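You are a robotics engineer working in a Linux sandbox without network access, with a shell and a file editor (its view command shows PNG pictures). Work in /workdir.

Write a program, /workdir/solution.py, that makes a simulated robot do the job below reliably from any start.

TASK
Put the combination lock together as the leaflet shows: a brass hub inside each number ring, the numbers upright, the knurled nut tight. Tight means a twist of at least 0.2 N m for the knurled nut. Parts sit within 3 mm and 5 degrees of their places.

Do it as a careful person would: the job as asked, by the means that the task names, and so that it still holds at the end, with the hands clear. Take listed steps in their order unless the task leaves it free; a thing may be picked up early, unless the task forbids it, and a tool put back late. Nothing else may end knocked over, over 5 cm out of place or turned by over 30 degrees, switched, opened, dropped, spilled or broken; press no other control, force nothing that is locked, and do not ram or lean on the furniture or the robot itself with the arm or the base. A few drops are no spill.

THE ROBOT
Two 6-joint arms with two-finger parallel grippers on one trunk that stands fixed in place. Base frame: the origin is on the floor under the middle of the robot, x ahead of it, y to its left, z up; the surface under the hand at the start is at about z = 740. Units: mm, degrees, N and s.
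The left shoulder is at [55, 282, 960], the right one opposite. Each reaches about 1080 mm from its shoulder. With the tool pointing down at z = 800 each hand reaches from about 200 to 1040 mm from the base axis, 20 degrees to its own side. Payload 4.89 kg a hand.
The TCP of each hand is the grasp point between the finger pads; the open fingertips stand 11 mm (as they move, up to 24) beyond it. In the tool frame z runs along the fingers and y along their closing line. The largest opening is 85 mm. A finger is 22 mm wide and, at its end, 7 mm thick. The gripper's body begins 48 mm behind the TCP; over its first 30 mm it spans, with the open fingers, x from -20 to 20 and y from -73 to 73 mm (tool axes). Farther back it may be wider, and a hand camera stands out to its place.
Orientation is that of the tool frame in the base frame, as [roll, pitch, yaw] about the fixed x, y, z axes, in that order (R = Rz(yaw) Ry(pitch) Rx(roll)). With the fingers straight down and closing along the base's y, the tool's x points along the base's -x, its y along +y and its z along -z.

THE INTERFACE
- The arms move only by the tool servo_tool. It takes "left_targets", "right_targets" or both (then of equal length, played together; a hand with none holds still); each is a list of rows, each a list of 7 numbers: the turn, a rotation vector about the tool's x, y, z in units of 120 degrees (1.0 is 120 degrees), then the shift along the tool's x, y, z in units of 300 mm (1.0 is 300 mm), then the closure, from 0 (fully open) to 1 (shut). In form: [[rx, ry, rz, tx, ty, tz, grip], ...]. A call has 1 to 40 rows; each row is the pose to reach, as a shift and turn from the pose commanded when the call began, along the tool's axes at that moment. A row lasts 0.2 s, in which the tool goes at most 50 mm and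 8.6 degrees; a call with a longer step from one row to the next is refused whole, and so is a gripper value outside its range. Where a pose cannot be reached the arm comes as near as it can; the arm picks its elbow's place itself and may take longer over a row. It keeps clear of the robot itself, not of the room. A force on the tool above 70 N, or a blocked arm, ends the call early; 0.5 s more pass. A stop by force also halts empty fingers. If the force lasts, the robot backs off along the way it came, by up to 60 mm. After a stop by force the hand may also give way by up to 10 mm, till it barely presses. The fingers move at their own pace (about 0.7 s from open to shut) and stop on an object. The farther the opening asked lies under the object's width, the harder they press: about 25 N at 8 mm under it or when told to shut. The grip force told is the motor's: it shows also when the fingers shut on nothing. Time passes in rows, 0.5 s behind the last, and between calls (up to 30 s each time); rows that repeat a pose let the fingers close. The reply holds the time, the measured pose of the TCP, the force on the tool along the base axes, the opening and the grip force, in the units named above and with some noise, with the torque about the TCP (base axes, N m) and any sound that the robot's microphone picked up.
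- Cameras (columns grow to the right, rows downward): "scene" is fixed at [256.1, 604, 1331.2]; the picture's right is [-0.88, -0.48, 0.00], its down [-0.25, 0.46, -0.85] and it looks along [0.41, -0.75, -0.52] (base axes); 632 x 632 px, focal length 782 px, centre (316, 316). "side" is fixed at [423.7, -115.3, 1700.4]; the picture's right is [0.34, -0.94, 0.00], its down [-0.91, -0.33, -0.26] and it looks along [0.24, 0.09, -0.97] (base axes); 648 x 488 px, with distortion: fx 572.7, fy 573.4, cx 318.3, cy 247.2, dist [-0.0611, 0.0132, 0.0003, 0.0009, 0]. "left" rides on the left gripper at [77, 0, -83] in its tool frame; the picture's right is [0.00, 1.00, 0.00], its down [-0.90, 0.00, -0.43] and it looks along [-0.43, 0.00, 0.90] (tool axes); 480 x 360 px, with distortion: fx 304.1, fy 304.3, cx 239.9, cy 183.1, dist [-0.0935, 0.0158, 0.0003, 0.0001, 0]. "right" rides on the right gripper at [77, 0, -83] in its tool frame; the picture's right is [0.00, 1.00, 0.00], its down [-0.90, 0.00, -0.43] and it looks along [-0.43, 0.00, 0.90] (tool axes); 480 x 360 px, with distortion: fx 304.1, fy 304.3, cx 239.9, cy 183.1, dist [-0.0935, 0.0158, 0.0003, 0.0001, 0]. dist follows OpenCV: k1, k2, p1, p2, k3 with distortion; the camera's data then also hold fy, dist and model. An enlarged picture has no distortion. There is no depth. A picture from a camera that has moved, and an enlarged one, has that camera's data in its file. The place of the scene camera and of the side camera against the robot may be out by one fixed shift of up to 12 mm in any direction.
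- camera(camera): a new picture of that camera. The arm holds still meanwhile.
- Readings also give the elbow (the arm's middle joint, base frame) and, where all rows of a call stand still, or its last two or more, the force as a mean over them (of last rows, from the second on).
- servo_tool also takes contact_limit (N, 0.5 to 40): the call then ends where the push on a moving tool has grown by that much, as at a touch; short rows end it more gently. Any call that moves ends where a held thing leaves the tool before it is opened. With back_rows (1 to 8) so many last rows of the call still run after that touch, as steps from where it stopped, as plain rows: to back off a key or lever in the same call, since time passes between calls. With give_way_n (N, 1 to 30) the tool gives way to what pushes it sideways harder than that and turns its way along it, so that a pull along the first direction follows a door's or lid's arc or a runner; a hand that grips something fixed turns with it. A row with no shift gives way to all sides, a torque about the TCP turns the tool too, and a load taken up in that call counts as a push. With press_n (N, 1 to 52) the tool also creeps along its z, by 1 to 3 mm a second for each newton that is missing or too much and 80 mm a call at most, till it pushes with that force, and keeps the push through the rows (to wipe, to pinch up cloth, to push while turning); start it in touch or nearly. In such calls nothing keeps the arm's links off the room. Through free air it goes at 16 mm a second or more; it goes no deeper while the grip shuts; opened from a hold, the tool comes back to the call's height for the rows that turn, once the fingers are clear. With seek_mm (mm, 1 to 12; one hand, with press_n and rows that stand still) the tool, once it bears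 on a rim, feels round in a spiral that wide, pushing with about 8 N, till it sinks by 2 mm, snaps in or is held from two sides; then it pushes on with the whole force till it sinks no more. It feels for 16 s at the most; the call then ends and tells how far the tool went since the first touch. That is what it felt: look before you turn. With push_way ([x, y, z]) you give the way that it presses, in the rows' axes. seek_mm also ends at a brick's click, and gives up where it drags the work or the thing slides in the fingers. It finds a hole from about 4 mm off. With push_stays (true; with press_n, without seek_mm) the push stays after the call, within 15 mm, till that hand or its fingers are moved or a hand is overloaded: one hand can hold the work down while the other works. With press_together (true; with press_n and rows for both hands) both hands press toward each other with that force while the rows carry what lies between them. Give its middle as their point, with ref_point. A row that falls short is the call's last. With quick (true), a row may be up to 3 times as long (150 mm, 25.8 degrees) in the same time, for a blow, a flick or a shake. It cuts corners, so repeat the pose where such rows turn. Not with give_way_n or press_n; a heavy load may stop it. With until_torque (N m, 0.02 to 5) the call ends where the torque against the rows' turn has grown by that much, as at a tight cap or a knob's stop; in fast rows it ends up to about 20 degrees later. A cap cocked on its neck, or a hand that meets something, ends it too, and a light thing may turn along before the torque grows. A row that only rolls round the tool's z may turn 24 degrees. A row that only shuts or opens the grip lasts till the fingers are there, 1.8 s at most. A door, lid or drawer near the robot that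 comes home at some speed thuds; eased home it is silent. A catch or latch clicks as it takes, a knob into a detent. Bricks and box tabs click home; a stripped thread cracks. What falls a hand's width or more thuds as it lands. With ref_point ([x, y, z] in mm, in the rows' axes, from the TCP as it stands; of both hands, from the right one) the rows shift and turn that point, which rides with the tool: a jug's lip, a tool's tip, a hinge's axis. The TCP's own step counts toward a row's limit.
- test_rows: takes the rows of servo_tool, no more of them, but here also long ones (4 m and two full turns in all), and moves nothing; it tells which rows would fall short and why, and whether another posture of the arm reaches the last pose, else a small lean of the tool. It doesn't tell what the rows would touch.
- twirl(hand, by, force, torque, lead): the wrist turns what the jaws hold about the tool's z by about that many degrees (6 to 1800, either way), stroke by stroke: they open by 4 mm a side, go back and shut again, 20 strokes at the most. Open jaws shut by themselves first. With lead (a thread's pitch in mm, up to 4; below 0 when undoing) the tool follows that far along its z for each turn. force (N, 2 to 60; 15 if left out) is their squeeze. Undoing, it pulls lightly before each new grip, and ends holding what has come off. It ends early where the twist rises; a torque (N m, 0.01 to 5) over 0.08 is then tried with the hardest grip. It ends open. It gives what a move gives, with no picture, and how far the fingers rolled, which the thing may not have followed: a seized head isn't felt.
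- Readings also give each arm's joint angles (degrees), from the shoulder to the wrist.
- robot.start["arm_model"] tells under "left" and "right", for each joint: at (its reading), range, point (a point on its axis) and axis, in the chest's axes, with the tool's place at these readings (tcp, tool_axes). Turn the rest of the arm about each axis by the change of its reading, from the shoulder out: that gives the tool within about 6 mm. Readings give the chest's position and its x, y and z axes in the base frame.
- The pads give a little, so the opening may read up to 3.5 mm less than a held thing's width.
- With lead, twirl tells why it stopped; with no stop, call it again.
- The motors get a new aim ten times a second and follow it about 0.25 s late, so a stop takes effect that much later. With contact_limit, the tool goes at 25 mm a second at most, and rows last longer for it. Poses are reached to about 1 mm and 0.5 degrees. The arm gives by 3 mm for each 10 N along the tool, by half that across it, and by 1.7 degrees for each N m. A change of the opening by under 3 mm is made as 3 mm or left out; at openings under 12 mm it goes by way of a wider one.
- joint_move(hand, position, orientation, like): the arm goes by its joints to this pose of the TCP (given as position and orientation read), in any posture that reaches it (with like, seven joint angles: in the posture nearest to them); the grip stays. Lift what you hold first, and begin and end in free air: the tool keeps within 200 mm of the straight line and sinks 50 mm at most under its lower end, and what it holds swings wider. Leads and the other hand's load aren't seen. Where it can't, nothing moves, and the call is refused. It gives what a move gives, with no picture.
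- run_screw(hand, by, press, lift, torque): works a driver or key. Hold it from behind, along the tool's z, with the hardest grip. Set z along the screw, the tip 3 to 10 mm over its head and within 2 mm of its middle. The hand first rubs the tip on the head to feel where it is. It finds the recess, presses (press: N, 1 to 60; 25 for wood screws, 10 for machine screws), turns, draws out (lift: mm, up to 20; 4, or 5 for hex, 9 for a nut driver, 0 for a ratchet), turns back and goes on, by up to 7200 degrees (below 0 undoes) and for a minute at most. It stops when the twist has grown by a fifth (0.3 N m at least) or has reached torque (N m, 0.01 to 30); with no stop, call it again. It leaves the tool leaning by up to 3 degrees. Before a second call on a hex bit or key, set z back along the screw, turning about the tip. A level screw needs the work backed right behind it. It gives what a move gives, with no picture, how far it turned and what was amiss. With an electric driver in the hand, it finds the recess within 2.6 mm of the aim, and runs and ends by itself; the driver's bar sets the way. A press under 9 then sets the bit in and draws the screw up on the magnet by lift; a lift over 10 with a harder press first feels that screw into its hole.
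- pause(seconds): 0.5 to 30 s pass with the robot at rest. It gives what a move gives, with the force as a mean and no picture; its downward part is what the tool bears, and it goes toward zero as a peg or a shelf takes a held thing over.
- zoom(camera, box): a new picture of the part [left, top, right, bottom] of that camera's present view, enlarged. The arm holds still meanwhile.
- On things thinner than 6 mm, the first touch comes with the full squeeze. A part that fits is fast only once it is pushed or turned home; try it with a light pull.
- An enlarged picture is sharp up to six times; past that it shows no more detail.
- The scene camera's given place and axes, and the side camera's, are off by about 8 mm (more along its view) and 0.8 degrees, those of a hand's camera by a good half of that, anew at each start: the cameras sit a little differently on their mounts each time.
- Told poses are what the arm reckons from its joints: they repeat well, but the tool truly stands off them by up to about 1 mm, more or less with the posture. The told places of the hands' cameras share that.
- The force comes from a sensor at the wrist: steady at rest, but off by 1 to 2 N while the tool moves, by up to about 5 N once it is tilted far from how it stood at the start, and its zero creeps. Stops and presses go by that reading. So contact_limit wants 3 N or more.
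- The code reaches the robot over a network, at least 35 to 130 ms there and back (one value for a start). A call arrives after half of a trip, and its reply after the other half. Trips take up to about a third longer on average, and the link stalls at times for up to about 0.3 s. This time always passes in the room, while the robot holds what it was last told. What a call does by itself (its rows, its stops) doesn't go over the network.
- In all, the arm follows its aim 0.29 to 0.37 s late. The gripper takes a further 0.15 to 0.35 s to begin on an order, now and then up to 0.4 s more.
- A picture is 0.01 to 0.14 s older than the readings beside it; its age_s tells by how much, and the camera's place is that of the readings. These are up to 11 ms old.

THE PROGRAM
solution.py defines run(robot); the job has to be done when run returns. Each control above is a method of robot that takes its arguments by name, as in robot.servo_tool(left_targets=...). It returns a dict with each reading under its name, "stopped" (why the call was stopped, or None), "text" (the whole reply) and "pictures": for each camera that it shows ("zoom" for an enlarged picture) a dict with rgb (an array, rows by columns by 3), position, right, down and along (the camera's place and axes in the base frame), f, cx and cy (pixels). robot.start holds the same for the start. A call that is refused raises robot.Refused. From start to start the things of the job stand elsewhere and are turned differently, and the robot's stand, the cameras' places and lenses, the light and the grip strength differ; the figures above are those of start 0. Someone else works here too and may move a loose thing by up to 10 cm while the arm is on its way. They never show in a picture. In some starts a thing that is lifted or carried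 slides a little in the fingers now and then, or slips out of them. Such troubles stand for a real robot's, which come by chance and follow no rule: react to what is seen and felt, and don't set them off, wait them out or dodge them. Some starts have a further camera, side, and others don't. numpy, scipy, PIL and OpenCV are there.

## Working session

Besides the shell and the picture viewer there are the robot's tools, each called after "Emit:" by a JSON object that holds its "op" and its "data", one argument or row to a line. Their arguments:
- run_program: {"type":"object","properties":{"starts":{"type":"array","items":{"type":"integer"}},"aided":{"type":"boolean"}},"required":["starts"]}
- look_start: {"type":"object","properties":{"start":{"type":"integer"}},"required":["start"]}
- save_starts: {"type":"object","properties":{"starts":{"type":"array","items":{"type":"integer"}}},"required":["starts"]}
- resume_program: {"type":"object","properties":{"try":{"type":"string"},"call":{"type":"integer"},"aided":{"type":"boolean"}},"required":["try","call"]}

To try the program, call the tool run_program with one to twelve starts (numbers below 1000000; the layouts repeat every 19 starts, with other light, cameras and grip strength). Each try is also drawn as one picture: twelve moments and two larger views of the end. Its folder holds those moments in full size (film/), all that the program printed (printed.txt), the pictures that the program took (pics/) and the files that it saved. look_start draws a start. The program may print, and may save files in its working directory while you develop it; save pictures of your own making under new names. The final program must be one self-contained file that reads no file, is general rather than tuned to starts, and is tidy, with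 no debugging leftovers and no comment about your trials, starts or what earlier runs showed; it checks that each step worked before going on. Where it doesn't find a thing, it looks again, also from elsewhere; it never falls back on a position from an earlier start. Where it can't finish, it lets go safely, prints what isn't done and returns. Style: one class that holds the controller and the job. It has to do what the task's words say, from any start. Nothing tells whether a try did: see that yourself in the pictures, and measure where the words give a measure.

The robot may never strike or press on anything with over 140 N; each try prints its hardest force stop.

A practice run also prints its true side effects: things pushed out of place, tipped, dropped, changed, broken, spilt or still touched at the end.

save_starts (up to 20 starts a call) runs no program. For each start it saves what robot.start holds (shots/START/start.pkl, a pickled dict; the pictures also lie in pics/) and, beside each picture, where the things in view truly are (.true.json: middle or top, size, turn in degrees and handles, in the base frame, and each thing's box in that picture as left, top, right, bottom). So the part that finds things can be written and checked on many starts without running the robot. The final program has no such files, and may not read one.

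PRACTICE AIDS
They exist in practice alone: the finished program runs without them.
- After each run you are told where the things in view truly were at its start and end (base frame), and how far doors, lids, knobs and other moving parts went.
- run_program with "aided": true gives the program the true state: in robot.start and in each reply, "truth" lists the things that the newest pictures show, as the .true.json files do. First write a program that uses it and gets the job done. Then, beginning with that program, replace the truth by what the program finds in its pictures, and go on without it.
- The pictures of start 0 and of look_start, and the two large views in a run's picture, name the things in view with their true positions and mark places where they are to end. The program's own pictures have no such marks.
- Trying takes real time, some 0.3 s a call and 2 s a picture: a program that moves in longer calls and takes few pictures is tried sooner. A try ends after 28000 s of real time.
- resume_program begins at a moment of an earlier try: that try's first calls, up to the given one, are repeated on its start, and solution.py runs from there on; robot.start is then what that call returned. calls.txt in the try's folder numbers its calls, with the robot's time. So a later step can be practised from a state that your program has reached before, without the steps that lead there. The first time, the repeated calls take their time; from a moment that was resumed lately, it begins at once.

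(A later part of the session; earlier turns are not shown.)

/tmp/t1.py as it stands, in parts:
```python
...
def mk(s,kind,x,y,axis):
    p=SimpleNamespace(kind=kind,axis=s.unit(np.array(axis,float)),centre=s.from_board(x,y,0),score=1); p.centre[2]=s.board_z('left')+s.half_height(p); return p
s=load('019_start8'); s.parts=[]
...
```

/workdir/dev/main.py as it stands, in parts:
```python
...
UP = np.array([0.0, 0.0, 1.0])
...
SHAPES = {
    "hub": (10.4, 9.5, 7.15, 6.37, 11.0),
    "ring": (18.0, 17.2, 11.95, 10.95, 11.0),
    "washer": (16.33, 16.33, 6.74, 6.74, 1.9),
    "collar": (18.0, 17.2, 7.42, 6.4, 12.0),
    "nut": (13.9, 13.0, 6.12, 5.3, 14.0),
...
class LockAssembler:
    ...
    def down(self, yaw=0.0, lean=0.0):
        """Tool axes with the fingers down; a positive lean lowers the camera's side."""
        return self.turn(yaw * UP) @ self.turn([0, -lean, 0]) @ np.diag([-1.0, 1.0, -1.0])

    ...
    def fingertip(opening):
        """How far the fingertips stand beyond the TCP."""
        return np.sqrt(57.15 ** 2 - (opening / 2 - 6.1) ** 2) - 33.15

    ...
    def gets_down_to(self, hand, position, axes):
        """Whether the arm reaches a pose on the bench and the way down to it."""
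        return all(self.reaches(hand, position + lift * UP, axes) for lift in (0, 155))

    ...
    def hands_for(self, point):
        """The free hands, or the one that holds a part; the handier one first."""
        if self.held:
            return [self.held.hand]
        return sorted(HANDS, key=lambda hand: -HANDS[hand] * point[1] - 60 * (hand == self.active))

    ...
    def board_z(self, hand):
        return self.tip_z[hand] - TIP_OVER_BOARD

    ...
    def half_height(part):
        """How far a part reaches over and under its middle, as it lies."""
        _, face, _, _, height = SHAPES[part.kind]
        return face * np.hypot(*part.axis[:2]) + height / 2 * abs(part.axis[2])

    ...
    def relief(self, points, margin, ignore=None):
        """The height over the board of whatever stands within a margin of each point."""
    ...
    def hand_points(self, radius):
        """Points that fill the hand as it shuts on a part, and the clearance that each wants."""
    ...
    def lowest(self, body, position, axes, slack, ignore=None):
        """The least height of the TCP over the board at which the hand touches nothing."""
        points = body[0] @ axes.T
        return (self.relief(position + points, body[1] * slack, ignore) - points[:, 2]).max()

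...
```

```bash
cd /workdir && sed -n 420,830p dev/main.py
```

```text
    def locate_barrel(self, picture, guess):
        """The barrel's outline changes much with its place, so a rough fit is taken as a new guess."""
        profile = self.barrel_profile()
        rough = self.locate(picture, profile, guess, [UP], 25, range(-18, 19, 6), tilt_play=0.3, enough=0)
        return rough and self.locate(picture, profile, rough.centre, [UP], 4)

    def axes_near(self, axis, spread, spacing):
        """Directions that cover a cone round an axis."""
        axes = self.frame(axis)
        return [axis] + [
            axes @ self.turn(around * UP) @ self.turn([0, tilt, 0]) @ UP
            for tilt in np.arange(spacing, spread + 1, spacing)
            for around in np.linspace(0, 360, int(360 * np.sin(np.radians(tilt)) / spacing) + 1, endpoint=False)]

    @staticmethod
    @lru_cache(maxsize=None)
    def number_band():
        """A ring's side unrolled twice, in cells of 1 degree by 0.3 mm."""
        band = np.zeros((37, 360), np.float32)
        for digit in range(10):
            glyph = cv2.putText(np.zeros((140, 120), np.uint8), str(digit), (10, 120),
                                cv2.FONT_HERSHEY_SIMPLEX, 4, 255, 14)
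            x, y, width, height = cv2.boundingRect(glyph)
            half = round(11 * width / height)
            band[7:30, 36 * digit + 18 - half:36 * digit + 18 + half] = cv2.resize(
                glyph[y:y + height, x:x + width], (2 * half, 23), interpolation=cv2.INTER_AREA)
        return np.hstack([band, band])

    def read_numbers(self, picture, fit):
        """A fitted ring's axis, turned round if the numbers stand on their heads along it."""
        def strokes(image):
            image = np.ascontiguousarray(image, np.float32)
            image = cv2.GaussianBlur(image, (0, 0), 0.8) - cv2.GaussianBlur(image, (0, 0), 4)
            return image - image.mean(0)

        right = self.unit(np.cross(fit.axis, picture.eye - fit.centre))
        around = np.radians(np.arange(-55, 56))[:, None]
        rim = SHAPES["ring"][0] * (np.cos(around) * np.cross(right, fit.axis) + np.sin(around) * right)
        pixels = self.project(picture, fit.centre + rim + np.linspace(4.2, -4.2, 29)[:, None, None] * fit.axis)
        side = map_coordinates(cv2.GaussianBlur(picture.rgb.mean(2), (0, 0), 0.7),
                               [pixels[..., 1], pixels[..., 0]], order=1)
        upright, inverted = [max(cv2.matchTemplate(strokes(self.number_band()[top:top + 29]), strokes(view),
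                                                   cv2.TM_CCOEFF_NORMED).max() for top in range(9))
                             for view in (side, side[::-1, ::-1])]
        return -fit.axis if inverted > max(upright + 0.06, 0.55) else fit.axis

    # ----------------------------------------------------------------- the bench

    def board_z(self, hand):
        return self.tip_z[hand] - TIP_OVER_BOARD

    def on_board(self, points):
        """Level coordinates along the board's short and long side, from the spindle."""
        return (points[..., :2] - self.tip[:2]) @ self.board_axes

    def from_board(self, x, y, z):
        return np.append(self.tip[:2] + self.board_axes @ [x, y], z)

    @staticmethod
    def line_votes(edges, direction):
        """For each offset from -1500 to 1500 mm, the length of edge that faces a direction."""
        places, normals, weights = edges
        facing = normals @ direction > 0.97
        votes = np.histogram(places[facing] @ direction, np.arange(-1500.5, 1501), weights=weights[facing])[0]
        return gaussian_filter1d(votes, 2.5)

    def find_board(self, picture, z):
        """The middle and the axes of the light rectangle of the board's size."""
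        places, normals, lengths = self.flat_edges(picture, z)
        edges = places, normals, lengths * np.minimum(picture.contrast / 0.5, 1)

        def fits(yaws):
            for yaw in yaws:
                axes = self.turn(yaw * UP)[:2, :2]
                sides = [(self.line_votes(edges, way), self.line_votes(edges, -way)[::-1]) for way in axes.T]
                for scale in np.arange(0.95, 1.051, 0.005):
                    votes = [np.sqrt(np.roll(near, half) * np.roll(far, -half))
                             for (near, far), half in zip(sides, (scale * BOARD_SIZE / 2).astype(int))]
                    yield sum(v.max() for v in votes), yaw, axes @ [v.argmax() - 1500 for v in votes], axes

        rough = max(fits(range(-90, 90)), key=lambda fit: fit[0])[1]
        return max(fits(rough + np.linspace(-1, 1, 21)), key=lambda fit: fit[0])[2:]

    def find_leaflet(self, picture, z):
        """The leaflet's front foot: the strongest long edge from dark to light beyond the board."""
        places, normals, lengths = self.flat_edges(picture, z)
        beyond = self.on_board(places)[:, 0]
        beyond = (beyond > BOARD_SIZE[0] / 2 + 10) & (beyond < 400)
        edges = places, normals, lengths * picture.contrast * beyond
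        frames = [self.board_axes @ self.turn(yaw * UP)[:2, :2] for yaw in np.arange(-25, 25, 0.25)]
        axes = max(frames, key=lambda axes: self.line_votes(edges, axes[:, 0]).max())
        front = self.line_votes(edges, axes[:, 0]).argmax() - 1500
        across, along = (places @ axes).T
        foot = (abs(across - front) < 3) & (normals @ axes[:, 0] > 0.97) & beyond
        weights = np.histogram(along[foot], np.arange(-1500.5, 1501), weights=edges[2][foot])[0]
        weights = np.convolve(weights, np.ones(int(LEAFLET_WIDTH)), "same")
        if lengths[foot].sum() < 120:
            return None
        middles = np.flatnonzero(weights > 0.97 * weights.max()) - 1500
        return SimpleNamespace(axes=axes, front=front, low=middles[0] - LEAFLET_WIDTH / 2,
                               high=middles[-1] + LEAFLET_WIDTH / 2)

    def find_lock(self):
        """Finds the board from high up, the barrel in its middle and the leaflet behind it."""
        spots = [(570, 80), (570, -150), (570, 300), (430, 0), (700, 0)]
        if self.tip is not None:
            spots.insert(0, self.tip[:2] - [70, 0])
        for spot in spots:
            hand = self.view(np.array([*spot, TABLE_Z]), 450)
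            if not hand:
                continue
            overview = self.shoot(hand, np.array([*spot, TABLE_Z]), 1000)
            middle, axes = self.find_board(overview, self.board_z(hand))
            guess = np.append(middle, self.tip_z[hand])
            if not any(self.reaches(arm, guess + 90 * UP, self.down()) for arm in self.hands_for(guess)):
                continue
            picture = self.shoot(self.view(guess, 90), guess - 30 * UP, 50)
            fit = self.locate_barrel(picture, guess)
            if fit:
                self.tip = self.to_plane(picture, self.project(picture, fit.centre), guess[2])
                self.board_axes = axes
                self.leaflet = self.find_leaflet(overview, self.board_z(hand) - BOARD_THICKNESS)
                return
        raise RuntimeError("the lock barrel was not found")

    def calibrate(self, hand):
        """Learns how the hand's camera truly sits by looking at the barrel from several sides."""
        sights, tip = [], self.tip
        for yaw, lean, height, aside in ((0, 0, 60, 0), (80, 0, 55, 30), (-80, 0, 55, -30), (-30, 38, 70, 0),
                                         (30, 38, 70, 0), (0, 0, 170, 80), (0, 10, 170, -80), (0, -15, 60, 0)):
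            axes = self.down(yaw, lean)
            position = tip + axes @ [-15, aside, -height]
            if not self.reaches(hand, position, axes):
                continue
            self.travel(hand, position, axes)
            picture = self.shoot(hand, tip - 30 * UP, 42)
            fit = self.locate_barrel(picture, tip)
            if fit and fit.score > FAIR_FIT:
                sights.append((picture, (fit.centre - picture.eye) @ picture.axes, fit.axis @ picture.axes))
                result = least_squares(self.calibration_errors, np.r_[self.mount[hand], tip, 0, 0],
                                       args=(sights,), loss="soft_l1")
                self.mount[hand], tip = result.x[:6], result.x[6:9]
        if len(sights) < 4 or np.median(abs(result.fun)) > 1.5:
            raise RuntimeError(f"the {hand} camera could not be calibrated")
        self.tip, self.tip_z[hand] = tip, tip[2]

    def calibration_errors(self, values, sights):
        mount, tip, lean = values[:6], values[6:9], values[9:]
        errors = [mount / [8, 8, 12, 1, 1, 1], lean / 0.3]
        for picture, place, axis in sights:
            axes = picture.given_axes @ self.turn(mount[3:])
            miss = picture.given_eye + picture.given_axes @ mount[:3] + axes @ place - tip
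            errors += [miss @ axes / [0.25, 0.25, 0.5], (np.degrees((axes @ axis)[:2]) - lean) / 0.2]
        return np.concatenate(errors)

    @staticmethod
    def half_height(part):
        """How far a part reaches over and under its middle, as it lies."""
        _, face, _, _, height = SHAPES[part.kind]
        return face * np.hypot(*part.axis[:2]) + height / 2 * abs(part.axis[2])

    @staticmethod
    def on_edge(part):
        return abs(part.axis[2]) < 0.55

    def facing(self, part):
        """The yaw from which a hand's camera sees a face of the part."""
        heading = np.degrees(np.arctan2(part.axis[1], part.axis[0]))
        return (heading + 90) % 180 - 90 if self.on_edge(part) else 0.0

    def fit_loose(self, hand, picture, kind, guess, axes):
        """The fit of a part that rests on something near a place of unsure height, or None."""
        profile = self.part_profile(kind)
        rough = self.locate(picture, profile, guess, axes, 16, (0,), enough=FAINT_FIT)
        if not rough:
            return None
        fit = self.locate(picture, profile, rough.centre, [rough.axis], 3, range(-18, 19, 6), enough=rough.score)
        part = SimpleNamespace(kind=kind, **vars(fit or rough))
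        ground = self.board_z(hand) + self.relief(part.centre[None], -SHAPES[kind][0])[0]
        resting = ground + self.half_height(part)
        mere_line = kind == "washer" and abs(part.axis @ self.unit(picture.eye - part.centre)) < 0.4
        if part.score < POOR_FIT or mere_line or not -8 < part.centre[2] - resting < 50:
            return None
        part.centre = self.to_plane(picture, self.project(picture, part.centre), max(part.centre[2], resting))
        return part

    def identify(self, hand, guess):
        """The best fit of any kind of part near a place, any way up, or None."""
        picture, parts = self.shoot(hand, guess, 38), []
        for axes in ([UP], self.axes_near(UP, 90, 11.25)):
            if not any(part.score > SURE_FIT for part in parts):
                parts += filter(None, (self.fit_loose(hand, picture, kind, guess, axes) for kind in SHAPES))
        return max(parts, key=lambda part: part.score - 0.1 * self.on_edge(part), default=None)

    def note(self, part):
        """Adds a part to the known loose ones unless its place is taken."""
        taken = [self.tip] + [other.centre for other in self.parts]
        if all(np.linalg.norm((part.centre - place)[:2]) > 12 for place in taken):
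            self.parts.append(part)
            on_bar = part.kind == "washer" and part.centre[2] > self.tip[2] - TIP_OVER_BOARD + 6
            if on_bar and self.washer_bar is None:
                self.washer_bar = self.on_board(part.centre)

    def examine(self, guess, yaw=0.0):
        """Looks at a place from close by, and notes and returns the part that lies there."""
        hand = self.view(guess, 170, yaw)
        part = hand and self.identify(hand, guess)
        if not part or not (self.confirm(part, yaw) if self.on_edge(part) else part.score > FAIR_FIT):
            return None
        self.note(part)
        return part

    def confirm(self, part, yaw):
        """Looks aslant from another side, since straight edges can pass for a part that stands on edge."""
        facing = self.facing(part)
        hand = self.view(part.centre, 170, facing if abs(facing - yaw) > 30 else yaw - np.copysign(35, yaw), 20)
        fit = hand and self.locate(self.shoot(hand, part.centre, 30), self.part_profile(part.kind),
                                   part.centre, [part.axis], 6, enough=FAIR_FIT)
        return fit and np.linalg.norm(fit.centre - part.centre) < 6 and self.angle(fit.axis, part.axis) < 10

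    def forget(self, part):
        self.parts = [other for other in self.parts if other is not part]

    def loose(self, kind):
        return [part for part in self.parts if part.kind == kind]

    def missing(self):
        """The kinds of which fewer loose parts are known than the job still needs."""
        needed = [kind for kind, _ in STEPS[self.done:]]
        return [kind for kind in SHAPES if len(self.loose(kind)) < needed.count(kind)]

    def scan(self, x, y, yaw):
        """Looks over one patch of the bench and examines each cluster of unexplained edges."""
        spot = self.from_board(x, y, self.tip[2] - TIP_OVER_BOARD)
        hand = self.missing() and self.view(spot, 345, yaw)
        if not hand:
            return
        picture = self.shoot(hand, spot, 135)
        places, normals, lengths = self.flat_edges(picture, spot[2])
        local = self.on_board(places)
        straight = abs(normals @ self.board_axes) > 0.96
        rim = (abs(abs(local) - BOARD_SIZE / 2) < 12) | (abs(local).max(1, keepdims=True) < 52)
        lock = [self.from_board(a, b, spot[2] + c) for a, b, c in product((-39, 39), (-39, 39), (0, 33))]
        lock += [self.from_board(a, b, spot[2] + 32) for a, b in product((-50, 50), (-14, 14))]
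        lock += [self.tip + [a, b, 2] for a, b in product((-8, 8), repeat=2)]
        lock = cv2.convexHull(self.project(picture, np.array(lock)).astype(np.float32))
        clear = [cv2.pointPolygonTest(lock, tuple(pixel), False) < 0 for pixel in picture.edges.tolist()]
        keep = np.array(clear, bool) & ~(rim & straight).any(1) & (self.leaflet_rise(places, 12) <= 0)
        keep &= places[:, 0] > NEAREST_X
        weights = (lengths * np.clip((picture.contrast - 0.2) / 0.3, 0, 1))[keep]
        places, doubtful = places[keep], []
        for _ in range(14):
            for part in self.parts + doubtful:
                shadow = self.to_plane(picture, self.project(picture, part.centre), spot[2])[:2]
                weights[np.linalg.norm(places - shadow, axis=1) < SHAPES[part.kind][0] + 6] = 0
            places, weights = places[weights > 0], weights[weights > 0]
            groups = cKDTree(places).query_ball_point(places, 24)
            group = max(groups, key=lambda group: weights[group].sum(), default=[])
            if weights[group].sum() < 22 or not self.missing():
                break
            guess = np.append(np.average(places[group], 0, weights[group]), spot[2] + 2)
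            part = self.identify(hand, guess)
            weights[np.linalg.norm(places - guess[:2], axis=1) < (12 if part else 24)] = 0
            if part and part.score > SURE_FIT and not self.on_edge(part):
                self.note(part)
            elif part:
                doubtful.append(part)
        for part in doubtful:
            if self.missing():
                self.examine(part.centre, self.facing(part))

    def scan_holder(self, x, y):
        """Looks on and beside one side of the block that holds the barrel, where a scan is blind."""
        self.examine(self.from_board(x, y, self.tip[2] - TIP_OVER_BOARD + 24),
                     np.clip(np.degrees(np.arctan2(-y, -x)), -90, 90))

    def survey(self, kind):
        """Finds the parts round the board; for want of one kind, also farther out and from other sides."""
        near = [(75, 140), (-150, 140), (-150, -140), (75, -140)]
        far = [(75, -330), (-150, -330), (-300, -150), (-300, 150), (-150, 330), (75, 330)]
        for x, y in near + [(75, 0), (-150, 0)]:
            self.scan(x, y, 0)
        looks = [(self.scan_holder, x, y) for x, y in product((34, 0, -34), (0, 34, -34)) if x or y]
        looks += [(self.scan, x, y, 0) for x, y in far]
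        looks += [(self.scan, x, y, yaw) for yaw, (x, y) in product((60, -60), near)]
        for look, *where in looks:
            if not self.loose(kind):
                look(*where)

    # ------------------------------------------------------------ planning grasps

    def leaflet_rise(self, points, margin):
        """How high the leaflet's tent stands over the table at these points."""
        if self.leaflet is None:
            return np.zeros(len(points))
        across, along = (points[:, :2] @ self.leaflet.axes).T
        inward = LEAFLET_DEPTH / 2 + margin - abs(across - self.leaflet.front - LEAFLET_DEPTH / 2)
        within = (along > self.leaflet.low - 10 - margin) & (along < self.leaflet.high + 10 + margin)
        return np.maximum(inward, 0) * within * LEAFLET_HEIGHT / (LEAFLET_DEPTH / 2)

    def relief(self, points, margin, ignore=None):
        """The height over the board of whatever stands within a margin of each point."""
        local = self.on_board(points)
        heights = self.leaflet_rise(points, margin + 2) - BOARD_THICKNESS
        blocks = [((0, 0), BOARD_SIZE / 2, 0), ((0, 0), (37, 37), 27), ((0, 0), (48, 13), 35)]
        if self.washer_bar is not None:
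            blocks.append((self.washer_bar, (28, 6), 9))
        for middle, half, top in blocks:
            heights = np.maximum(heights, np.where((abs(local - middle) - half).max(1) < margin, top, -99))
        shoulder = TIP_OVER_BOARD - SPINDLE_LENGTH
        posts = [((0, 0), 7, TIP_OVER_BOARD), ((0, 0), 19, shoulder + STEPS[self.done][1] + 11)]
        for part in self.parts:
            if part is not ignore:
                top = part.centre[2] + self.half_height(part) - self.tip[2] + TIP_OVER_BOARD
                posts.append((self.on_board(part.centre), SHAPES[part.kind][0] + 2, top + 2.5))
        for middle, radius, top in posts:
            heights = np.maximum(heights, np.where(np.hypot(*(local - middle).T) < radius + margin, top, -99))
        return heights

    def hand_points(self, radius):
        """Points that fill the hand as it shuts on a part, and the clearance that each wants."""
        wide, tip = radius + FINGER_ROOM / 2, self.fingertip(2 * radius)
        boxes = [((-11, 11), (radius, wide + 7.5), (tip - 15, tip), 3.5, 1.0),
                 ((-11, 11), (radius, wide + 14.5), (tip - 38, tip - 5), 5.5, 1.5),
                 ((-19, 19), (0, wide + 32), (-45, tip - 39), 9, 3.5),
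                 ((-20, 20), (0, 73), (-105, -45), 10, 3.5),
                 ((-40, 40), (0, 40), (-300, -105), 14, 4),
                 ((-58, -30), (0, 22), (-126, -85), 10, 4),
                 ((38, 101), (0, 15), (-130, -86), 10, 4)]
        points = np.array([(*point, margin) for *spans, pitch, margin in boxes for point in product(
            *(np.linspace(low, high, int((high - low) / pitch) + 2) for low, high in spans))])
        points = np.vstack([points, points * [1, -1, 1, 1]])
        return points[:, :3], points[:, 3]

    def lowest(self, body, position, axes, slack, ignore=None):
        """The least height of the TCP over the board at which the hand touches nothing."""
        points = body[0] @ axes.T
        return (self.relief(position + points, body[1] * slack, ignore) - points[:, 2]).max()

    @staticmethod
    def pad_cover(kind, centre, axis, tip):
        """The share of a part's height that lies well on the pads; all in the tool frame."""
        line = centre + np.linspace(-0.45, 0.45, 19)[:, None] * SHAPES[kind][4] * axis
        return np.mean((abs(line[:, 0]) < 9) & (line[:, 2] < tip - 0.3))

    def serves(self, hand, lean):
        """Whether a hand can work at the spindle with this lean."""
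        return -20 < lean < 25 and self.reaches(hand, self.tip + [30, 0, 50], self.down(0, lean))

    def plan_grasp(self, part):
        """The best way down onto a part, across its axis and clear of everything else."""
        kind, body = part.kind, self.hand_points(SHAPES[part.kind][0])
        tip, height = self.fingertip(2 * SHAPES[kind][0]), SHAPES[kind][4]
        if np.hypot(*part.axis[:2]) < 0.12:
            axis, yaws = UP * np.sign(part.axis[2]), range(-100, 101, 10)
        else:
            axis, heading = part.axis, np.degrees(np.arctan2(part.axis[1], part.axis[0]))
            yaws = [yaw for yaw in (heading - 180, heading, heading + 180) if abs(yaw) < MAX_YAW]

        def lean_left(yaw, lean):
            return self.lean_for(self.top_in_hand(kind, axis @ self.down(yaw, lean)))

        failed = [bad for bad in self.bad_grasps if np.linalg.norm(bad.centre - part.centre) < 8]
        options = []
        for yaw in yaws:
            for lean in {*np.arange(-MAX_LEAN, MAX_LEAN + 1, 7.5), np.clip(-lean_left(yaw, 0), -MAX_LEAN, MAX_LEAN)}:
                cost = abs(lean_left(yaw, lean)) / (3 if kind == "nut" else 10) + (abs(yaw) - lean) / 100
                cost += sum(2 for bad in failed if (bad.yaw - yaw + 25) % 180 < 50 and abs(bad.lean - lean) < 10)
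                options += [(cost + abs(offset) / 3 + SLACK_COSTS[slack], yaw, lean, offset, slack)
                            for offset, slack in product(range(-8, 9, 2), SLACK_COSTS)]
        best = None
        for cost, yaw, lean, offset, slack in sorted(options):
            if best and cost >= best.cost:
                break
            axes = self.down(yaw, lean)
            depth = height / 2 - 2 if kind != "washer" else 4
            position = part.centre + axes @ [offset, 0, depth - tip]
            hands = [hand for hand in self.hands_for(position) if self.gets_down_to(hand, position, axes)]
            if not hands:
                continue
            serving = [hand for hand in hands if self.serves(hand, lean_left(yaw, lean))]
            hand = (serving or hands)[0]
            floor = self.board_z(hand) + self.lowest(body, position, axes, slack, part)
            shallow = max(floor - position[2], 0) if kind == "washer" else 0
            position[2] = max(position[2], floor + (min(1.5 * slack, 1.8) if kind != "washer" else 0.2))
            cover = self.pad_cover(kind, (part.centre - position) @ axes, axis @ axes, tip)
            cost += 8 * max(0.8 - cover, 0) + 2 * shallow + 3 * (not serving)
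            if cover > 0.35 and not (best and cost >= best.cost):
                best = SimpleNamespace(cost=cost, hand=hand, position=position, axes=axes, yaw=yaw,
                                       lean=lean, part=part, centre=part.centre, touch_down=shallow > 1.5)
        return best

    def handiest(self, kind):
        """The best grasp on any known loose part of a kind, or None."""
        plans = filter(None, map(self.plan_grasp, self.loose(kind)))
        return min(plans, key=lambda plan: plan.cost, default=None)

    # ------------------------------------------------------------- handling parts

    def relook(self, hand, part):
        """Measures a loose part afresh. Returns False if it isn't seen in its place."""
        picture = self.shoot(hand, part.centre, SHAPES[part.kind][0] + 10)
        fit = self.locate(picture, self.part_profile(part.kind), part.centre, self.axes_near(part.axis, 10, 10), 8)
        if not fit or np.linalg.norm(fit.centre - part.centre) > 14:
            return False
        part.centre = fit.centre
        part.axis = self.read_numbers(picture, fit) if part.kind == "ring" else fit.axis
        return True

    def hover(self, plan):
```

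```bash
cd /workdir && sed -n 830,1231p dev/main.py
```

```text
    def hover(self, plan):
        """Brings the open hand over a grasp unless it is nearly there. Returns True if it had to move."""
        now, now_axes = self.aim[plan.hand]
        self.opening[plan.hand] = 2 * SHAPES[plan.part.kind][0] + FINGER_ROOM
        above = plan.position + 32 * UP
        if (plan.hand == self.active and np.linalg.norm(now - above) < 4
                and np.linalg.norm(self.rotvec(now_axes.T @ plan.axes)) < 4):
            return False
        self.travel(plan.hand, above, plan.axes)
        return True

    def approach(self, plan):
        """Goes over a part and looks again, also from the sides. Returns the grasp that suits it now."""
        part = plan.part
        self.hover(plan)
        for _ in range(3):
            in_sight = self.relook(plan.hand, part)
            yaws = [self.facing(part)] if self.on_edge(part) else [90, -90]
            sides = filter(None, (self.view(part.centre, 150, yaw) for yaw in yaws))
            if not (in_sight or any(self.relook(hand, part) for hand in sides)):
                self.forget(part)
                raise RuntimeError(f"the {part.kind} is no longer where it was")
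            plan = self.plan_grasp(part)
            if not plan:
                raise RuntimeError(f"the {part.kind} is hemmed in")
            if not (self.hover(plan) and in_sight):
                break
        return plan

    def plan_push(self, part, way, distance, opening):
        """The hand, its axes and its path to push a part along the bench, or None.

        Parted fingers push with the fork between them, shut ones with a finger's flat back.
        """
        radius, heading = SHAPES[part.kind][0], np.degrees(np.arctan2(way[1], way[0]))
        body, tip = self.hand_points(opening / 2), self.fingertip(opening)
        track = part.centre + np.linspace(18, max(distance, 18), 20)[:, None] * way
        line = part.centre + np.linspace(-radius - 14, distance - radius - 7, 30)[:, None] * way
        yaws, asides = ((0, -180, 180), (0,)) if opening else ((-90, 90), (0, -9, 9))
        for yaw, aside, hand in product(np.add(heading, yaws), asides, self.hands_for(part.centre)):
            axes, path = self.down(yaw), line + aside * np.cross(UP, way)
            floor = self.lowest(body, path[0], axes, 1.0, part)
            path[:, 2] = self.board_z(hand) + floor
            if (abs(yaw) < MAX_YAW and abs(path[0, 2] - tip - part.centre[2] + self.half_height(part)) < 4.5
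                    and self.relief(track, radius - 4, part).max() < floor - tip + 0.1
                    and all(self.lowest(body, position, axes, 1.0, part) < floor + 0.1
                            and self.gets_down_to(hand, position, axes) for position in path)):
                return hand, axes, path
        return None

    def push(self, part, way, distance, opening=0.0):
        """Pushes a part with the fingertips and finds it again. Returns False if they have no room."""
        plan = self.plan_push(part, way, distance, opening)
        if not plan:
            return False
        hand, axes, path = plan
        self.forget(part)
        self.opening[hand] = opening
        self.travel(hand, path[0] + 10 * UP, axes)
        self.move(hand, path[0] - 4 * UP, step=2, contact_limit=3)
        path[:, 2] = self.aim[hand][0][2] + 0.6
        self.move(hand, path[0])
        self.move(hand, path[-1], step=7, contact_limit=6)
        self.move(hand, self.aim[hand][0] - 4 * way)
        self.examine(part.centre + distance * way)
        return True

    def slide_to_edge(self, part):
        """Pushes a flat washer till it leans on an edge of the board, so the fingers get down beside it."""
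        place = self.on_board(part.centre)
        ways = sorted((abs(way) @ BOARD_SIZE / 2 - way @ place, *self.board_axes @ way, 0)
                      for way in np.vstack([np.eye(2), -np.eye(2)]))
        return ways[0][0] > 0 and any(self.push(part, np.array(way), to_edge + 8, FORK_OPENING)
                                      for to_edge, *way in ways)

    def push_clear(self, part):
        """Pushes a part that is hemmed in to a place with room round it, on the board if it can."""
        options = []
        for distance, heading in product((45, 70, 95), np.radians(np.arange(0, 360, 30))):
            way = np.append(self.board_axes @ [np.cos(heading), np.sin(heading)], 0)
            goal = part.centre[None] + distance * way
            if self.relief(goal, SHAPES[part.kind][0] + 22, part)[0] <= 0:
                options.append((self.relief(goal, -20, part)[0] < 0, distance, *way))
        return any(self.push(part, np.array(way), distance) for _, distance, *way in sorted(options))

    def grips(self, hand, kind):
        return (-4 < self.reading[hand + "_finger_gap"] - 2 * SHAPES[kind][0] < 2
                and self.reading[hand + "_grasp_force"] > 4)

    def pick(self, kind):
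        """Takes the handiest loose part of a kind and lifts it."""
        if kind in self.missing():
            self.survey(kind)
        plan = self.handiest(kind)
        if not plan:
            for part in self.loose(kind):
                self.forget(part)
                self.examine(part.centre, self.facing(part))
            plan = self.handiest(kind)
        if not plan and any(map(self.push_clear, self.loose(kind))):
            raise RuntimeError(f"the {kind} was hemmed in and was pushed clear")
        if not plan:
            self.parts.clear()
            self.maybe_on_spindle = True
            raise RuntimeError(f"no {kind} was found that can be gripped")
        plan = self.approach(plan)
        hand, part, width = plan.hand, plan.part, 2 * SHAPES[kind][0]
        if plan.touch_down and self.slide_to_edge(part):
            raise RuntimeError(f"the {kind} lay too flat to be gripped and was slid to the board's edge")
        self.move(hand, plan.position + 16 * UP, plan.axes, step=10)
        self.forget(part)
        self.bad_grasps.append(plan)  # Until the part is up.
        if plan.touch_down:
            self.opening[hand] -= FINGER_ROOM / 2
            self.move(hand, plan.position - 4 * UP, step=2, contact_limit=3)
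        else:
            self.move(hand, plan.position, step=4, contact_limit=5)
        position, axes = self.pose(hand)
        if position[2] - plan.position[2] > 2.5 + plan.touch_down:
            self.parts.clear()
            raise RuntimeError(f"the fingers met something beside the {kind}")
        for squeeze in (1.4, 6) if plan.touch_down else (10,):
            self.set_fingers(hand, width - squeeze)
        if not self.grips(hand, kind):
            self.set_fingers(hand, width + FINGER_ROOM)
            raise RuntimeError(f"the fingers missed the {kind}")
        self.held = SimpleNamespace(kind=kind, hand=hand, axis=self.top_in_hand(kind, part.axis @ axes),
                                    centre=(part.centre - position) @ axes * [1, 0, 1])
        if plan.touch_down:  # So shallow a grip is tried out where a slip does no harm.
            self.move(hand, position + 2.5 * UP, step=0.1)
        self.rise(hand)
        self.bad_grasps.pop()

    def measure_held(self):
        """Measures how the part sits in the fingers. Returns False if it can't be made out."""
        held = self.held
        if not self.grips(held.hand, held.kind):
            raise RuntimeError(f"the {held.kind} has slipped out")
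        position, axes = self.pose(held.hand)
        centre = position + axes @ held.centre
        picture = self.shoot(held.hand, centre, SHAPES[held.kind][0] + 7)
        for spread, reach in ((12, 4), (48, 10)):
            tilts = [axes @ self.turn([0, tilt, 0]) @ held.axis for tilt in range(-spread, spread + 1, 6)]
            fit = self.locate(picture, self.part_profile(held.kind), centre, tilts, reach,
                              np.arange(-reach, reach + 1, 3.3))
            if fit:
                axis = self.read_numbers(picture, fit) if held.kind == "ring" else fit.axis
                held.centre, held.axis = (fit.centre - position) @ axes, self.top_in_hand(held.kind, axis @ axes)
                # The fingers centre what they grip, so a sideways offset is the camera's.
                offset = np.clip(held.centre[1], -2, 2)
                self.mount[held.hand][0] -= offset
                held.centre[1] -= offset
                return True
        return False

    def sits_well(self):
        """Whether the held part can go onto the spindle from this grip."""
        held = self.held
        tip = self.fingertip(2 * SHAPES[held.kind][0])
        return (self.serves(held.hand, self.lean_for(held.axis))
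                and self.pad_cover(held.kind, held.centre, held.axis, tip) > 0.3
                and self.fingers_below() < 8)

    def fingers_below(self):
        """How far the fingertips stand out under the held part."""
        held = self.held
        tip = self.fingertip(2 * SHAPES[held.kind][0])
        return max((held.centre - [x, 0, tip]) @ held.axis for x in (-10, 10)) - SHAPES[held.kind][4] / 2

    def release(self):
        held, self.held = self.held, None
        self.set_fingers(held.hand, 2 * SHAPES[held.kind][0] + FINGER_ROOM)
        self.rise(held.hand)

    def lay_down(self):
        """Sets the held part on a free place of the board, as nearly upright as the hand can."""
        held = self.held
        hand, body = held.hand, self.hand_points(SHAPES[held.kind][0])
        lean = np.clip(self.lean_for(held.axis), -MAX_LEAN, MAX_LEAN)
        spots = [self.from_board(x, y, self.board_z(hand))
                 for x, y in product(range(-70, 71, 20), range(-220, 221, 20))]
        spots = [spot for spot in spots
                 if any(self.serves(arm, 0) and self.gets_down_to(arm, spot, self.down()) for arm in HANDS)]
        spots.sort(key=lambda spot: np.linalg.norm(spot - self.aim[hand][0]))
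        for room, yaw, spot in product((55, 35), (0, -45, 45, -90, 90), spots):
            axes = self.down(yaw, lean)
            position = spot - axes @ held.centre
            if self.relief(spot[None], room)[0] <= 0 and self.gets_down_to(hand, position, axes):
                floor = self.board_z(hand) + self.lowest(body, position, axes, 3)
                if floor < position[2] + 20:
                    break
        else:
            raise RuntimeError(f"there is no free place for the {held.kind}")
        self.travel(hand, position + 40 * UP, axes)
        self.move(hand, position - 2 * UP, step=3, contact_limit=3)
        self.move(hand, self.aim[hand][0] + 0.3 * UP)
        self.release()
        part = self.examine(spot + 6 * UP)
        if part and part.axis @ axes @ held.axis < 0:
            part.axis = -part.axis

    # ------------------------------------------------------------------ assembling

    def seat(self):
        """The middle of the present part once it is home, as the working hand reckons it."""
        kind, level = STEPS[self.done]
        return np.append(self.tip[:2], self.tip_z[self.active] - SPINDLE_LENGTH + level + SHAPES[kind][4] / 2)

    def upright_pose(self, centre):
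        """The hand's pose that holds the part upright with its middle at a point."""
        axes = self.down(0, self.lean_for(self.held.axis))
        axes = self.turn(np.degrees(np.cross(axes @ self.held.axis, UP))) @ axes
        return centre - axes @ self.held.centre, axes

    def measure_tip(self, hand):
        """Measures the spindle's tip from beside it. Returns False if it isn't there."""
        tip = np.append(self.tip[:2], self.tip_z[hand])
        picture = self.shoot(hand, tip - 8 * UP, 20)
        fit = self.locate(picture, self.barrel_profile(), tip, [UP], 8, (0,), tilt_play=0.3, enough=FAINT_FIT)
        if not fit or (fit.score < POOR_FIT and np.linalg.norm(fit.centre - tip) > 3):
            return False
        self.tip = self.to_plane(picture, self.project(picture, fit.centre), tip[2])
        return True

    def thread_on(self):
        """Lowers the held part over the spindle. Returns False if it needs a better grip."""
        held = self.held
        hand, half = held.hand, SHAPES[held.kind][4] / 2
        for _ in range(3):
            if not self.sits_well():
                return False
            self.travel(hand, *self.upright_pose(np.append(self.tip[:2] + [30, 0], self.tip_z[hand] + half + 18)))
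            if not (self.measure_held() and self.sits_well()):
                return False
            if not self.measure_tip(hand):
                self.find_lock()
                continue
            below = max(self.fingers_below(), 0)
            self.maybe_on_spindle = True
            self.move(hand, *self.upright_pose(self.tip + (half + below + 6) * UP), step=15)
            home = self.tip + (half - 2) * UP if held.kind == "nut" else self.seat() + below * UP
            beyond = 3 if held.kind == "nut" else 1
            self.move(hand, *self.upright_pose(home - beyond * UP), step=4, contact_limit=7)
            if held.kind == "nut":
                self.measure_held()
            position, axes = self.pose(hand)
            miss = position + axes @ held.centre - home
            if miss[2] < 2.5 and np.linalg.norm(miss[:2]) < 1.8:
                return True
            self.rise(hand)
        return False

    def find_on_spindle(self):
        """The fit of the present part if the spindle passes through it, seated or not."""
        kind, hand, seat = STEPS[self.done][0], self.active, self.seat()
        profile, play = self.part_profile(kind), max(SHAPES[kind][3] - 4.2, 2.2)
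        rises = np.arange(0, self.tip[2] + SHAPES[kind][4] - seat[2], 5)
        for yaw, lean in ((0, 0), (50, 15), (-50, 15)):
            axes = self.down(yaw, lean)
            self.travel(hand, self.tip - 54 * axes[:, 2], axes)
            fit = self.locate(self.shoot(hand, seat + 4 * UP, 28), profile, seat, [UP], 2.5, (0,))
            if fit and self.is_seated(fit):
                return fit
            picture = self.shoot(hand, seat + rises.mean() * UP, 30 + rises.mean() / 2)
            fits = [self.locate(picture, profile, seat + rise * UP, self.axes_near(UP, 24, 12), 6, (0,),
                                enough=FAIR_FIT) for rise in rises]
            fits = [fit for fit in fits if fit and fit.centre[2] > seat[2] - 2
                    and np.linalg.norm((fit.centre - seat)[:2]) < play]
            if fits:
                return max(fits, key=lambda fit: fit.score)
        return None

    def is_seated(self, fit):
        return np.linalg.norm(fit.centre - self.seat()) < 2.5 and self.angle(fit.axis, UP) < 4

    def grip_on_spindle(self, fit, yaw):
        """Grips a part that is on the spindle, with the hand upright and centred on the spindle."""
        kind, hand = STEPS[self.done][0], self.active
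        radius, height = SHAPES[kind][0], SHAPES[kind][4]
        depth = self.fingertip(2 * radius) - max(height / 2 - 2.5, 0.5)
        position = np.append(self.tip[:2], fit.centre[2] + depth)
        self.opening[hand] = 2 * (radius + np.linalg.norm((fit.centre - position)[:2])) + FINGER_ROOM
        self.travel(hand, position + 20 * UP, self.down(yaw))
        self.move(hand, position, step=4, contact_limit=5)
        self.set_fingers(hand, 2 * radius - 10)
        self.held = SimpleNamespace(kind=kind, hand=hand, centre=depth * UP, axis=-UP)
        if not self.grips(hand, kind):
            self.maybe_on_spindle = False
            raise RuntimeError(f"the fingers missed the {kind} on the spindle")

    def settle(self, fit):
        """Centres and levels a part that hangs on the spindle by gripping it from two sides."""
        for yaw in (0, 90):
            if fit and not self.is_seated(fit):
                self.grip_on_spindle(fit, yaw)
                self.move(self.active, self.seat() + (self.held.centre[2] - 1) * UP, step=4, contact_limit=7)
                self.release()
                fit = self.find_on_spindle()
        return bool(fit) and self.is_seated(fit)

    def can_twirl(self):
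        """Whether the held nut lies on the wrist's axis, with room for the fingers as it runs down."""
        held = self.held
        return abs(held.centre[0]) < 1.2 and abs(self.lean_for(held.axis)) < 2 and self.fingers_below() < -1

    def twirl(self, by, calls=5, **options):
        """Turns the nut along its thread until something stops it, and tells what did."""
        hand, stopped = self.held.hand, None
        for _ in range(calls):
            stopped = self.call("twirl", hand=hand, by=by, force=20, lead=np.sign(by) * THREAD_PITCH,
                                **options)["stopped"]
            self.aim[hand] = self.pose(hand)
            if stopped:
                break
        return stopped or ""

    def fasten(self, was_seated=False):
        """Runs the held nut down. Returns True if it ends tight on the collar."""
        tight = "torque asked for" in self.twirl(1200, 1 if was_seated else 4, torque=NUT_TORQUE)
        self.release()
        fit = self.find_on_spindle()
        jammed, spins = tight and fit and not self.is_seated(fit), fit and was_seated and not tight
        if jammed or spins:
            self.grip_on_spindle(fit, 0)
            self.twirl(-1200)
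            if spins:
                self.held.axis = -self.held.axis  # The thread takes from one side only.
            raise RuntimeError(f"the nut {'jammed' if jammed else 'only spun round'} and was taken off again")
        return tight

    def do_step(self):
        """One attempt at the present step of the leaflet. Returns True once it is done."""
        kind = STEPS[self.done][0]
        if self.held and not self.grips(self.held.hand, self.held.kind):
            self.release()
        fit = self.maybe_on_spindle and not self.held and self.find_on_spindle()
        if not fit:
            self.maybe_on_spindle = False
            if not self.held:
                self.pick(kind)
            if not self.thread_on():
                self.maybe_on_spindle = False
                self.lay_down()
                return False
            if kind == "nut" and self.can_twirl():
                return self.fasten()
            self.release()
            fit = self.find_on_spindle()
            if not fit:
                return kind != "nut"  # The hand felt it reach its seat, and no picture says otherwise.
        if kind == "nut":
            self.grip_on_spindle(fit, 0)
            return self.fasten(self.is_seated(fit))
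        return self.settle(fit)

    def get_ready(self):
        """Finds the lock and calibrates both hand cameras on it."""
        for hand in HANDS:
            self.park(hand)
        self.find_lock()
        for hand in HANDS:
            self.calibrate(hand)
        self.find_lock()
        return True

    def persist(self, action, attempts):
        """Tries an action until it reports success, for so many attempts or so long at most."""
        deadline = self.reading["time_s"] + PATIENCE_S
        for _ in range(attempts):
            if self.reading["time_s"] > deadline:
                break
            try:
                if action():
                    return True
            except TROUBLES as trouble:
                print(f"Trouble: {trouble}.")
        return False

    def clear_hands(self):
        """Sets down whatever is still held and takes the working hand away."""
        if self.held and self.grips(self.held.hand, self.held.kind):
            self.lay_down()
        elif self.held:
            self.release()
        if self.active:
            self.park(self.active)
        return True

    def assemble(self):
        ready = self.persist(self.get_ready, 3)
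        while ready and self.done < len(STEPS) and self.persist(self.do_step, ATTEMPTS):
            self.done += 1
            self.maybe_on_spindle = False
        self.persist(self.clear_hands, 3)
        if self.done < len(STEPS):
            print("Not done. Still to be put on:", ", ".join(kind for kind, _ in STEPS[self.done:]))
        else:
            print("The lock is put together and the nut is tight.")


def run(robot):
    LockAssembler(robot).assemble()
```

```bash
cd /workdir && cat > /tmp/t2.py <<'E'
exec(open('/tmp/t1.py').read().split("for kind,x,y,axis")[0])
print(s.tip, s.tip_z, s.board_axes, s.washer_bar, s.done, s.leaflet)
part=mk(s,'washer',-54,0,UP); s.parts=[part]
way=np.append(s.board_axes@[-1,0],0); distance=74; opening=16.
self=s
radius, heading = SHAPES[part.kind][0], np.degrees(np.arctan2(way[1], way[0]))
body, tip = self.hand_points(opening / 2), self.fingertip(opening)
for x,y,w in [(-54,0,[0,1]),(-70,100,[-1,0]),(60,100,[1,0])]:
  part=mk(s,'washer',x,y,UP); s.parts=[part]; way=np.append(s.board_axes@w,0); heading=np.degrees(np.arctan2(way[1], way[0]))
  for opening in (0,16):
    body, tip = self.hand_points(opening / 2), self.fingertip(opening)
    track = part.centre + np.linspace(18, max(distance, 18), 20)[:, None] * way
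    line = part.centre + np.linspace(-radius - 14, distance - radius - 7, 30)[:, None] * way
    yaws, asides = ((0, -180, 180), (0,)) if opening else ((-90, 90), (0, -9, 9))
    for yaw, aside, hand in product(np.add(heading, yaws), asides, self.hands_for(part.centre)):
        axes, path = self.down(yaw), line + aside * np.cross(UP, way)
        floor = self.lowest(body, path[0], axes, 1.0, part)
        path[:, 2] = self.board_z(hand) + floor
        print(x,y,opening,round(yaw),aside,hand,'floor-tip',round(floor-tip,1),round(path[0, 2] - tip - part.centre[2] + self.half_height(part),1), self.relief(track, radius - 4, part).max(), round(max(self.lowest(body, position, axes, 1.0, part) for position in path)-tip,1), all(self.gets_down_to(hand,p,axes) for p in path))
E
python /tmp/t2.py; python /tmp/t1.py
```

```text
[649.6  30.4 868.7] {'left': np.float64(868.7419527049553), 'right': np.float64(866.6195709431778)} [[ 1. -0.]
 [ 0.  1.]] [-80.7  75.5] 8 namespace(axes=array([[ 1., -0.],
       [ 0.,  1.]]), front=np.int64(837), low=np.float64(-197.0), high=np.float64(251.0))
-54 0 0 0 0 left floor-tip 30.0 30.0 35.0 35.0 True
-54 0 0 0 0 right floor-tip 30.0 27.9 35.0 35.0 True
-54 0 0 0 -9 left floor-tip 30.0 30.0 35.0 35.0 True
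-54 0 0 0 -9 right floor-tip 30.0 27.9 35.0 35.0 True
-54 0 0 0 9 left floor-tip 9.8 9.8 35.0 9.8 True
-54 0 0 0 9 right floor-tip 9.8 7.7 35.0 9.8 True
-54 0 0 180 0 left floor-tip 30.0 30.0 35.0 35.0 True
-54 0 0 180 0 right floor-tip 30.0 27.9 35.0 35.0 True
-54 0 0 180 -9 left floor-tip 30.0 30.0 35.0 35.0 True
-54 0 0 180 -9 right floor-tip 30.0 27.9 35.0 35.0 True
-54 0 0 180 9 left floor-tip 0.0 -0.0 35.0 8.8 True
-54 0 0 180 9 right floor-tip 0.0 -2.1 35.0 8.8 True
-54 0 16 90 0 left floor-tip 65.5 65.5 35.0 79.5 True
-54 0 16 90 0 right floor-tip 65.5 63.4 35.0 79.5 True
-54 0 16 -90 0 left floor-tip 65.5 65.5 35.0 79.5 True
-54 0 16 -90 0 right floor-tip 65.5 63.4 35.0 79.5 True
-54 0 16 270 0 left floor-tip 65.5 65.5 35.0 79.5 True
-54 0 16 270 0 right floor-tip 65.5 63.4 35.0 79.5 True
-70 100 0 -270 0 left floor-tip 0.0 -0.0 0.0 0.0 True
-70 100 0 -270 0 right floor-tip 0.0 -2.1 0.0 0.0 True
-70 100 0 -270 -9 left floor-tip 0.0 -0.0 0.0 0.0 True
-70 100 0 -270 -9 right floor-tip 0.0 -2.1 0.0 0.0 True
-70 100 0 -270 9 left floor-tip 4.0 4.0 0.0 9.0 True
-70 100 0 -270 9 right floor-tip 4.0 1.9 0.0 9.0 True
-70 100 0 -90 0 left floor-tip 0.0 -0.0 0.0 0.0 True
-70 100 0 -90 0 right floor-tip 0.0 -2.1 0.0 0.0 True
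-70 100 0 -90 -9 left floor-tip 0.0 -0.0 0.0 0.0 True
-70 100 0 -90 -9 right floor-tip 0.0 -2.1 0.0 0.0 True
-70 100 0 -90 9 left floor-tip 4.0 4.0 0.0 9.0 True
-70 100 0 -90 9 right floor-tip 4.0 1.9 0.0 9.0 True
-70 100 16 -180 0 left floor-tip 0.0 -0.0 0.0 9.0 True
-70 100 16 -180 0 right floor-tip 0.0 -2.1 0.0 9.0 True
-70 100 16 -360 0 left floor-tip 0.0 -0.0 0.0 9.0 True
-70 100 16 -360 0 right floor-tip 0.0 -2.1 0.0 9.0 True
-70 100 16 0 0 left floor-tip 0.0 -0.0 0.0 9.0 True
-70 100 16 0 0 right floor-tip 0.0 -2.1 0.0 9.0 True
60 100 0 -90 0 left floor-tip 0.0 -0.0 0.0 0.0 True
60 100 0 -90 0 right floor-tip 0.0 -2.1 0.0 0.0 False
60 100 0 -90 -9 left floor-tip 0.0 -0.0 0.0 0.0 True
60 100 0 -90 -9 right floor-tip 0.0 -2.1 0.0 0.0 False
60 100 0 -90 9 left floor-tip 0.0 -0.0 0.0 0.0 True
60 100 0 -90 9 right floor-tip 0.0 -2.1 0.0 0.0 False
60 100 0 90 0 left floor-tip 0.0 -0.0 0.0 0.0 True
60 100 0 90 0 right floor-tip 0.0 -2.1 0.0 0.0 False
60 100 0 90 -9 left floor-tip 0.0 -0.0 0.0 0.0 True
60 100 0 90 -9 right floor-tip 0.0 -2.1 0.0 0.0 False
60 100 0 90 9 left floor-tip 0.0 -0.0 0.0 0.0 True
60 100 0 90 9 right floor-tip 0.0 -2.1 0.0 0.0 False
60 100 16 0 0 left floor-tip 0.0 -0.0 0.0 0.0 True
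60 100 16 0 0 right floor-tip 0.0 -2.1 0.0 0.0 False
60 100 16 -180 0 left floor-tip 0.0 -0.0 0.0 0.0 True
60 100 16 -180 0 right floor-tip 0.0 -2.1 0.0 0.0 False
60 100 16 180 0 left floor-tip 0.0 -0.0 0.0 0.0 True
60 100 16 180 0 right floor-tip 0.0 -2.1 0.0 0.0 False
washer 53 -8 [0. 0. 1.] grasp (np.float64(13.6), -10, np.float64(-7.5), np.True_) 8.3s
   slide False 0.0s
hub 67 25 [0.68, -0.73, 0] grasp None 0.4s
   clear False 0.4s
hub 74 18 [0.07, -1, 0] grasp (np.float64(18.0), -86, np.float64(22.5), False) 0.8s
hub 48 22 [0. 0. 1.] grasp None 8.1s
   clear False 0.2s
hub 43 -25 [1, 0, 0] grasp None 0.3s
   clear False 0.2s
ring 55 0 [0. 0. 1.] grasp (np.float64(2.7), -10, np.float64(-7.5), False) 0.6s
ring 44 -34 [1, 0, 0] grasp None 0.3s
   clear False 0.2s
ring 0 44 [0, 1, 0] grasp (np.float64(12.5), -90, np.float64(45.0), False) 0.3s
collar -44 0 [1, 0, 0] grasp (np.float64(11.6), 0, np.float64(45.0), False) 0.3s
hub 0 48 [1, 0, 0] grasp None 0.4s
   clear False 0.2s
washer 0 54 [0. 0. 1.] grasp None 8.1s
   clear False 0.1s
washer -54 0 [0. 0. 1.] grasp (np.float64(8.8), 10, np.float64(7.5), np.True_) 7.0s
   slide False 0.0s
```

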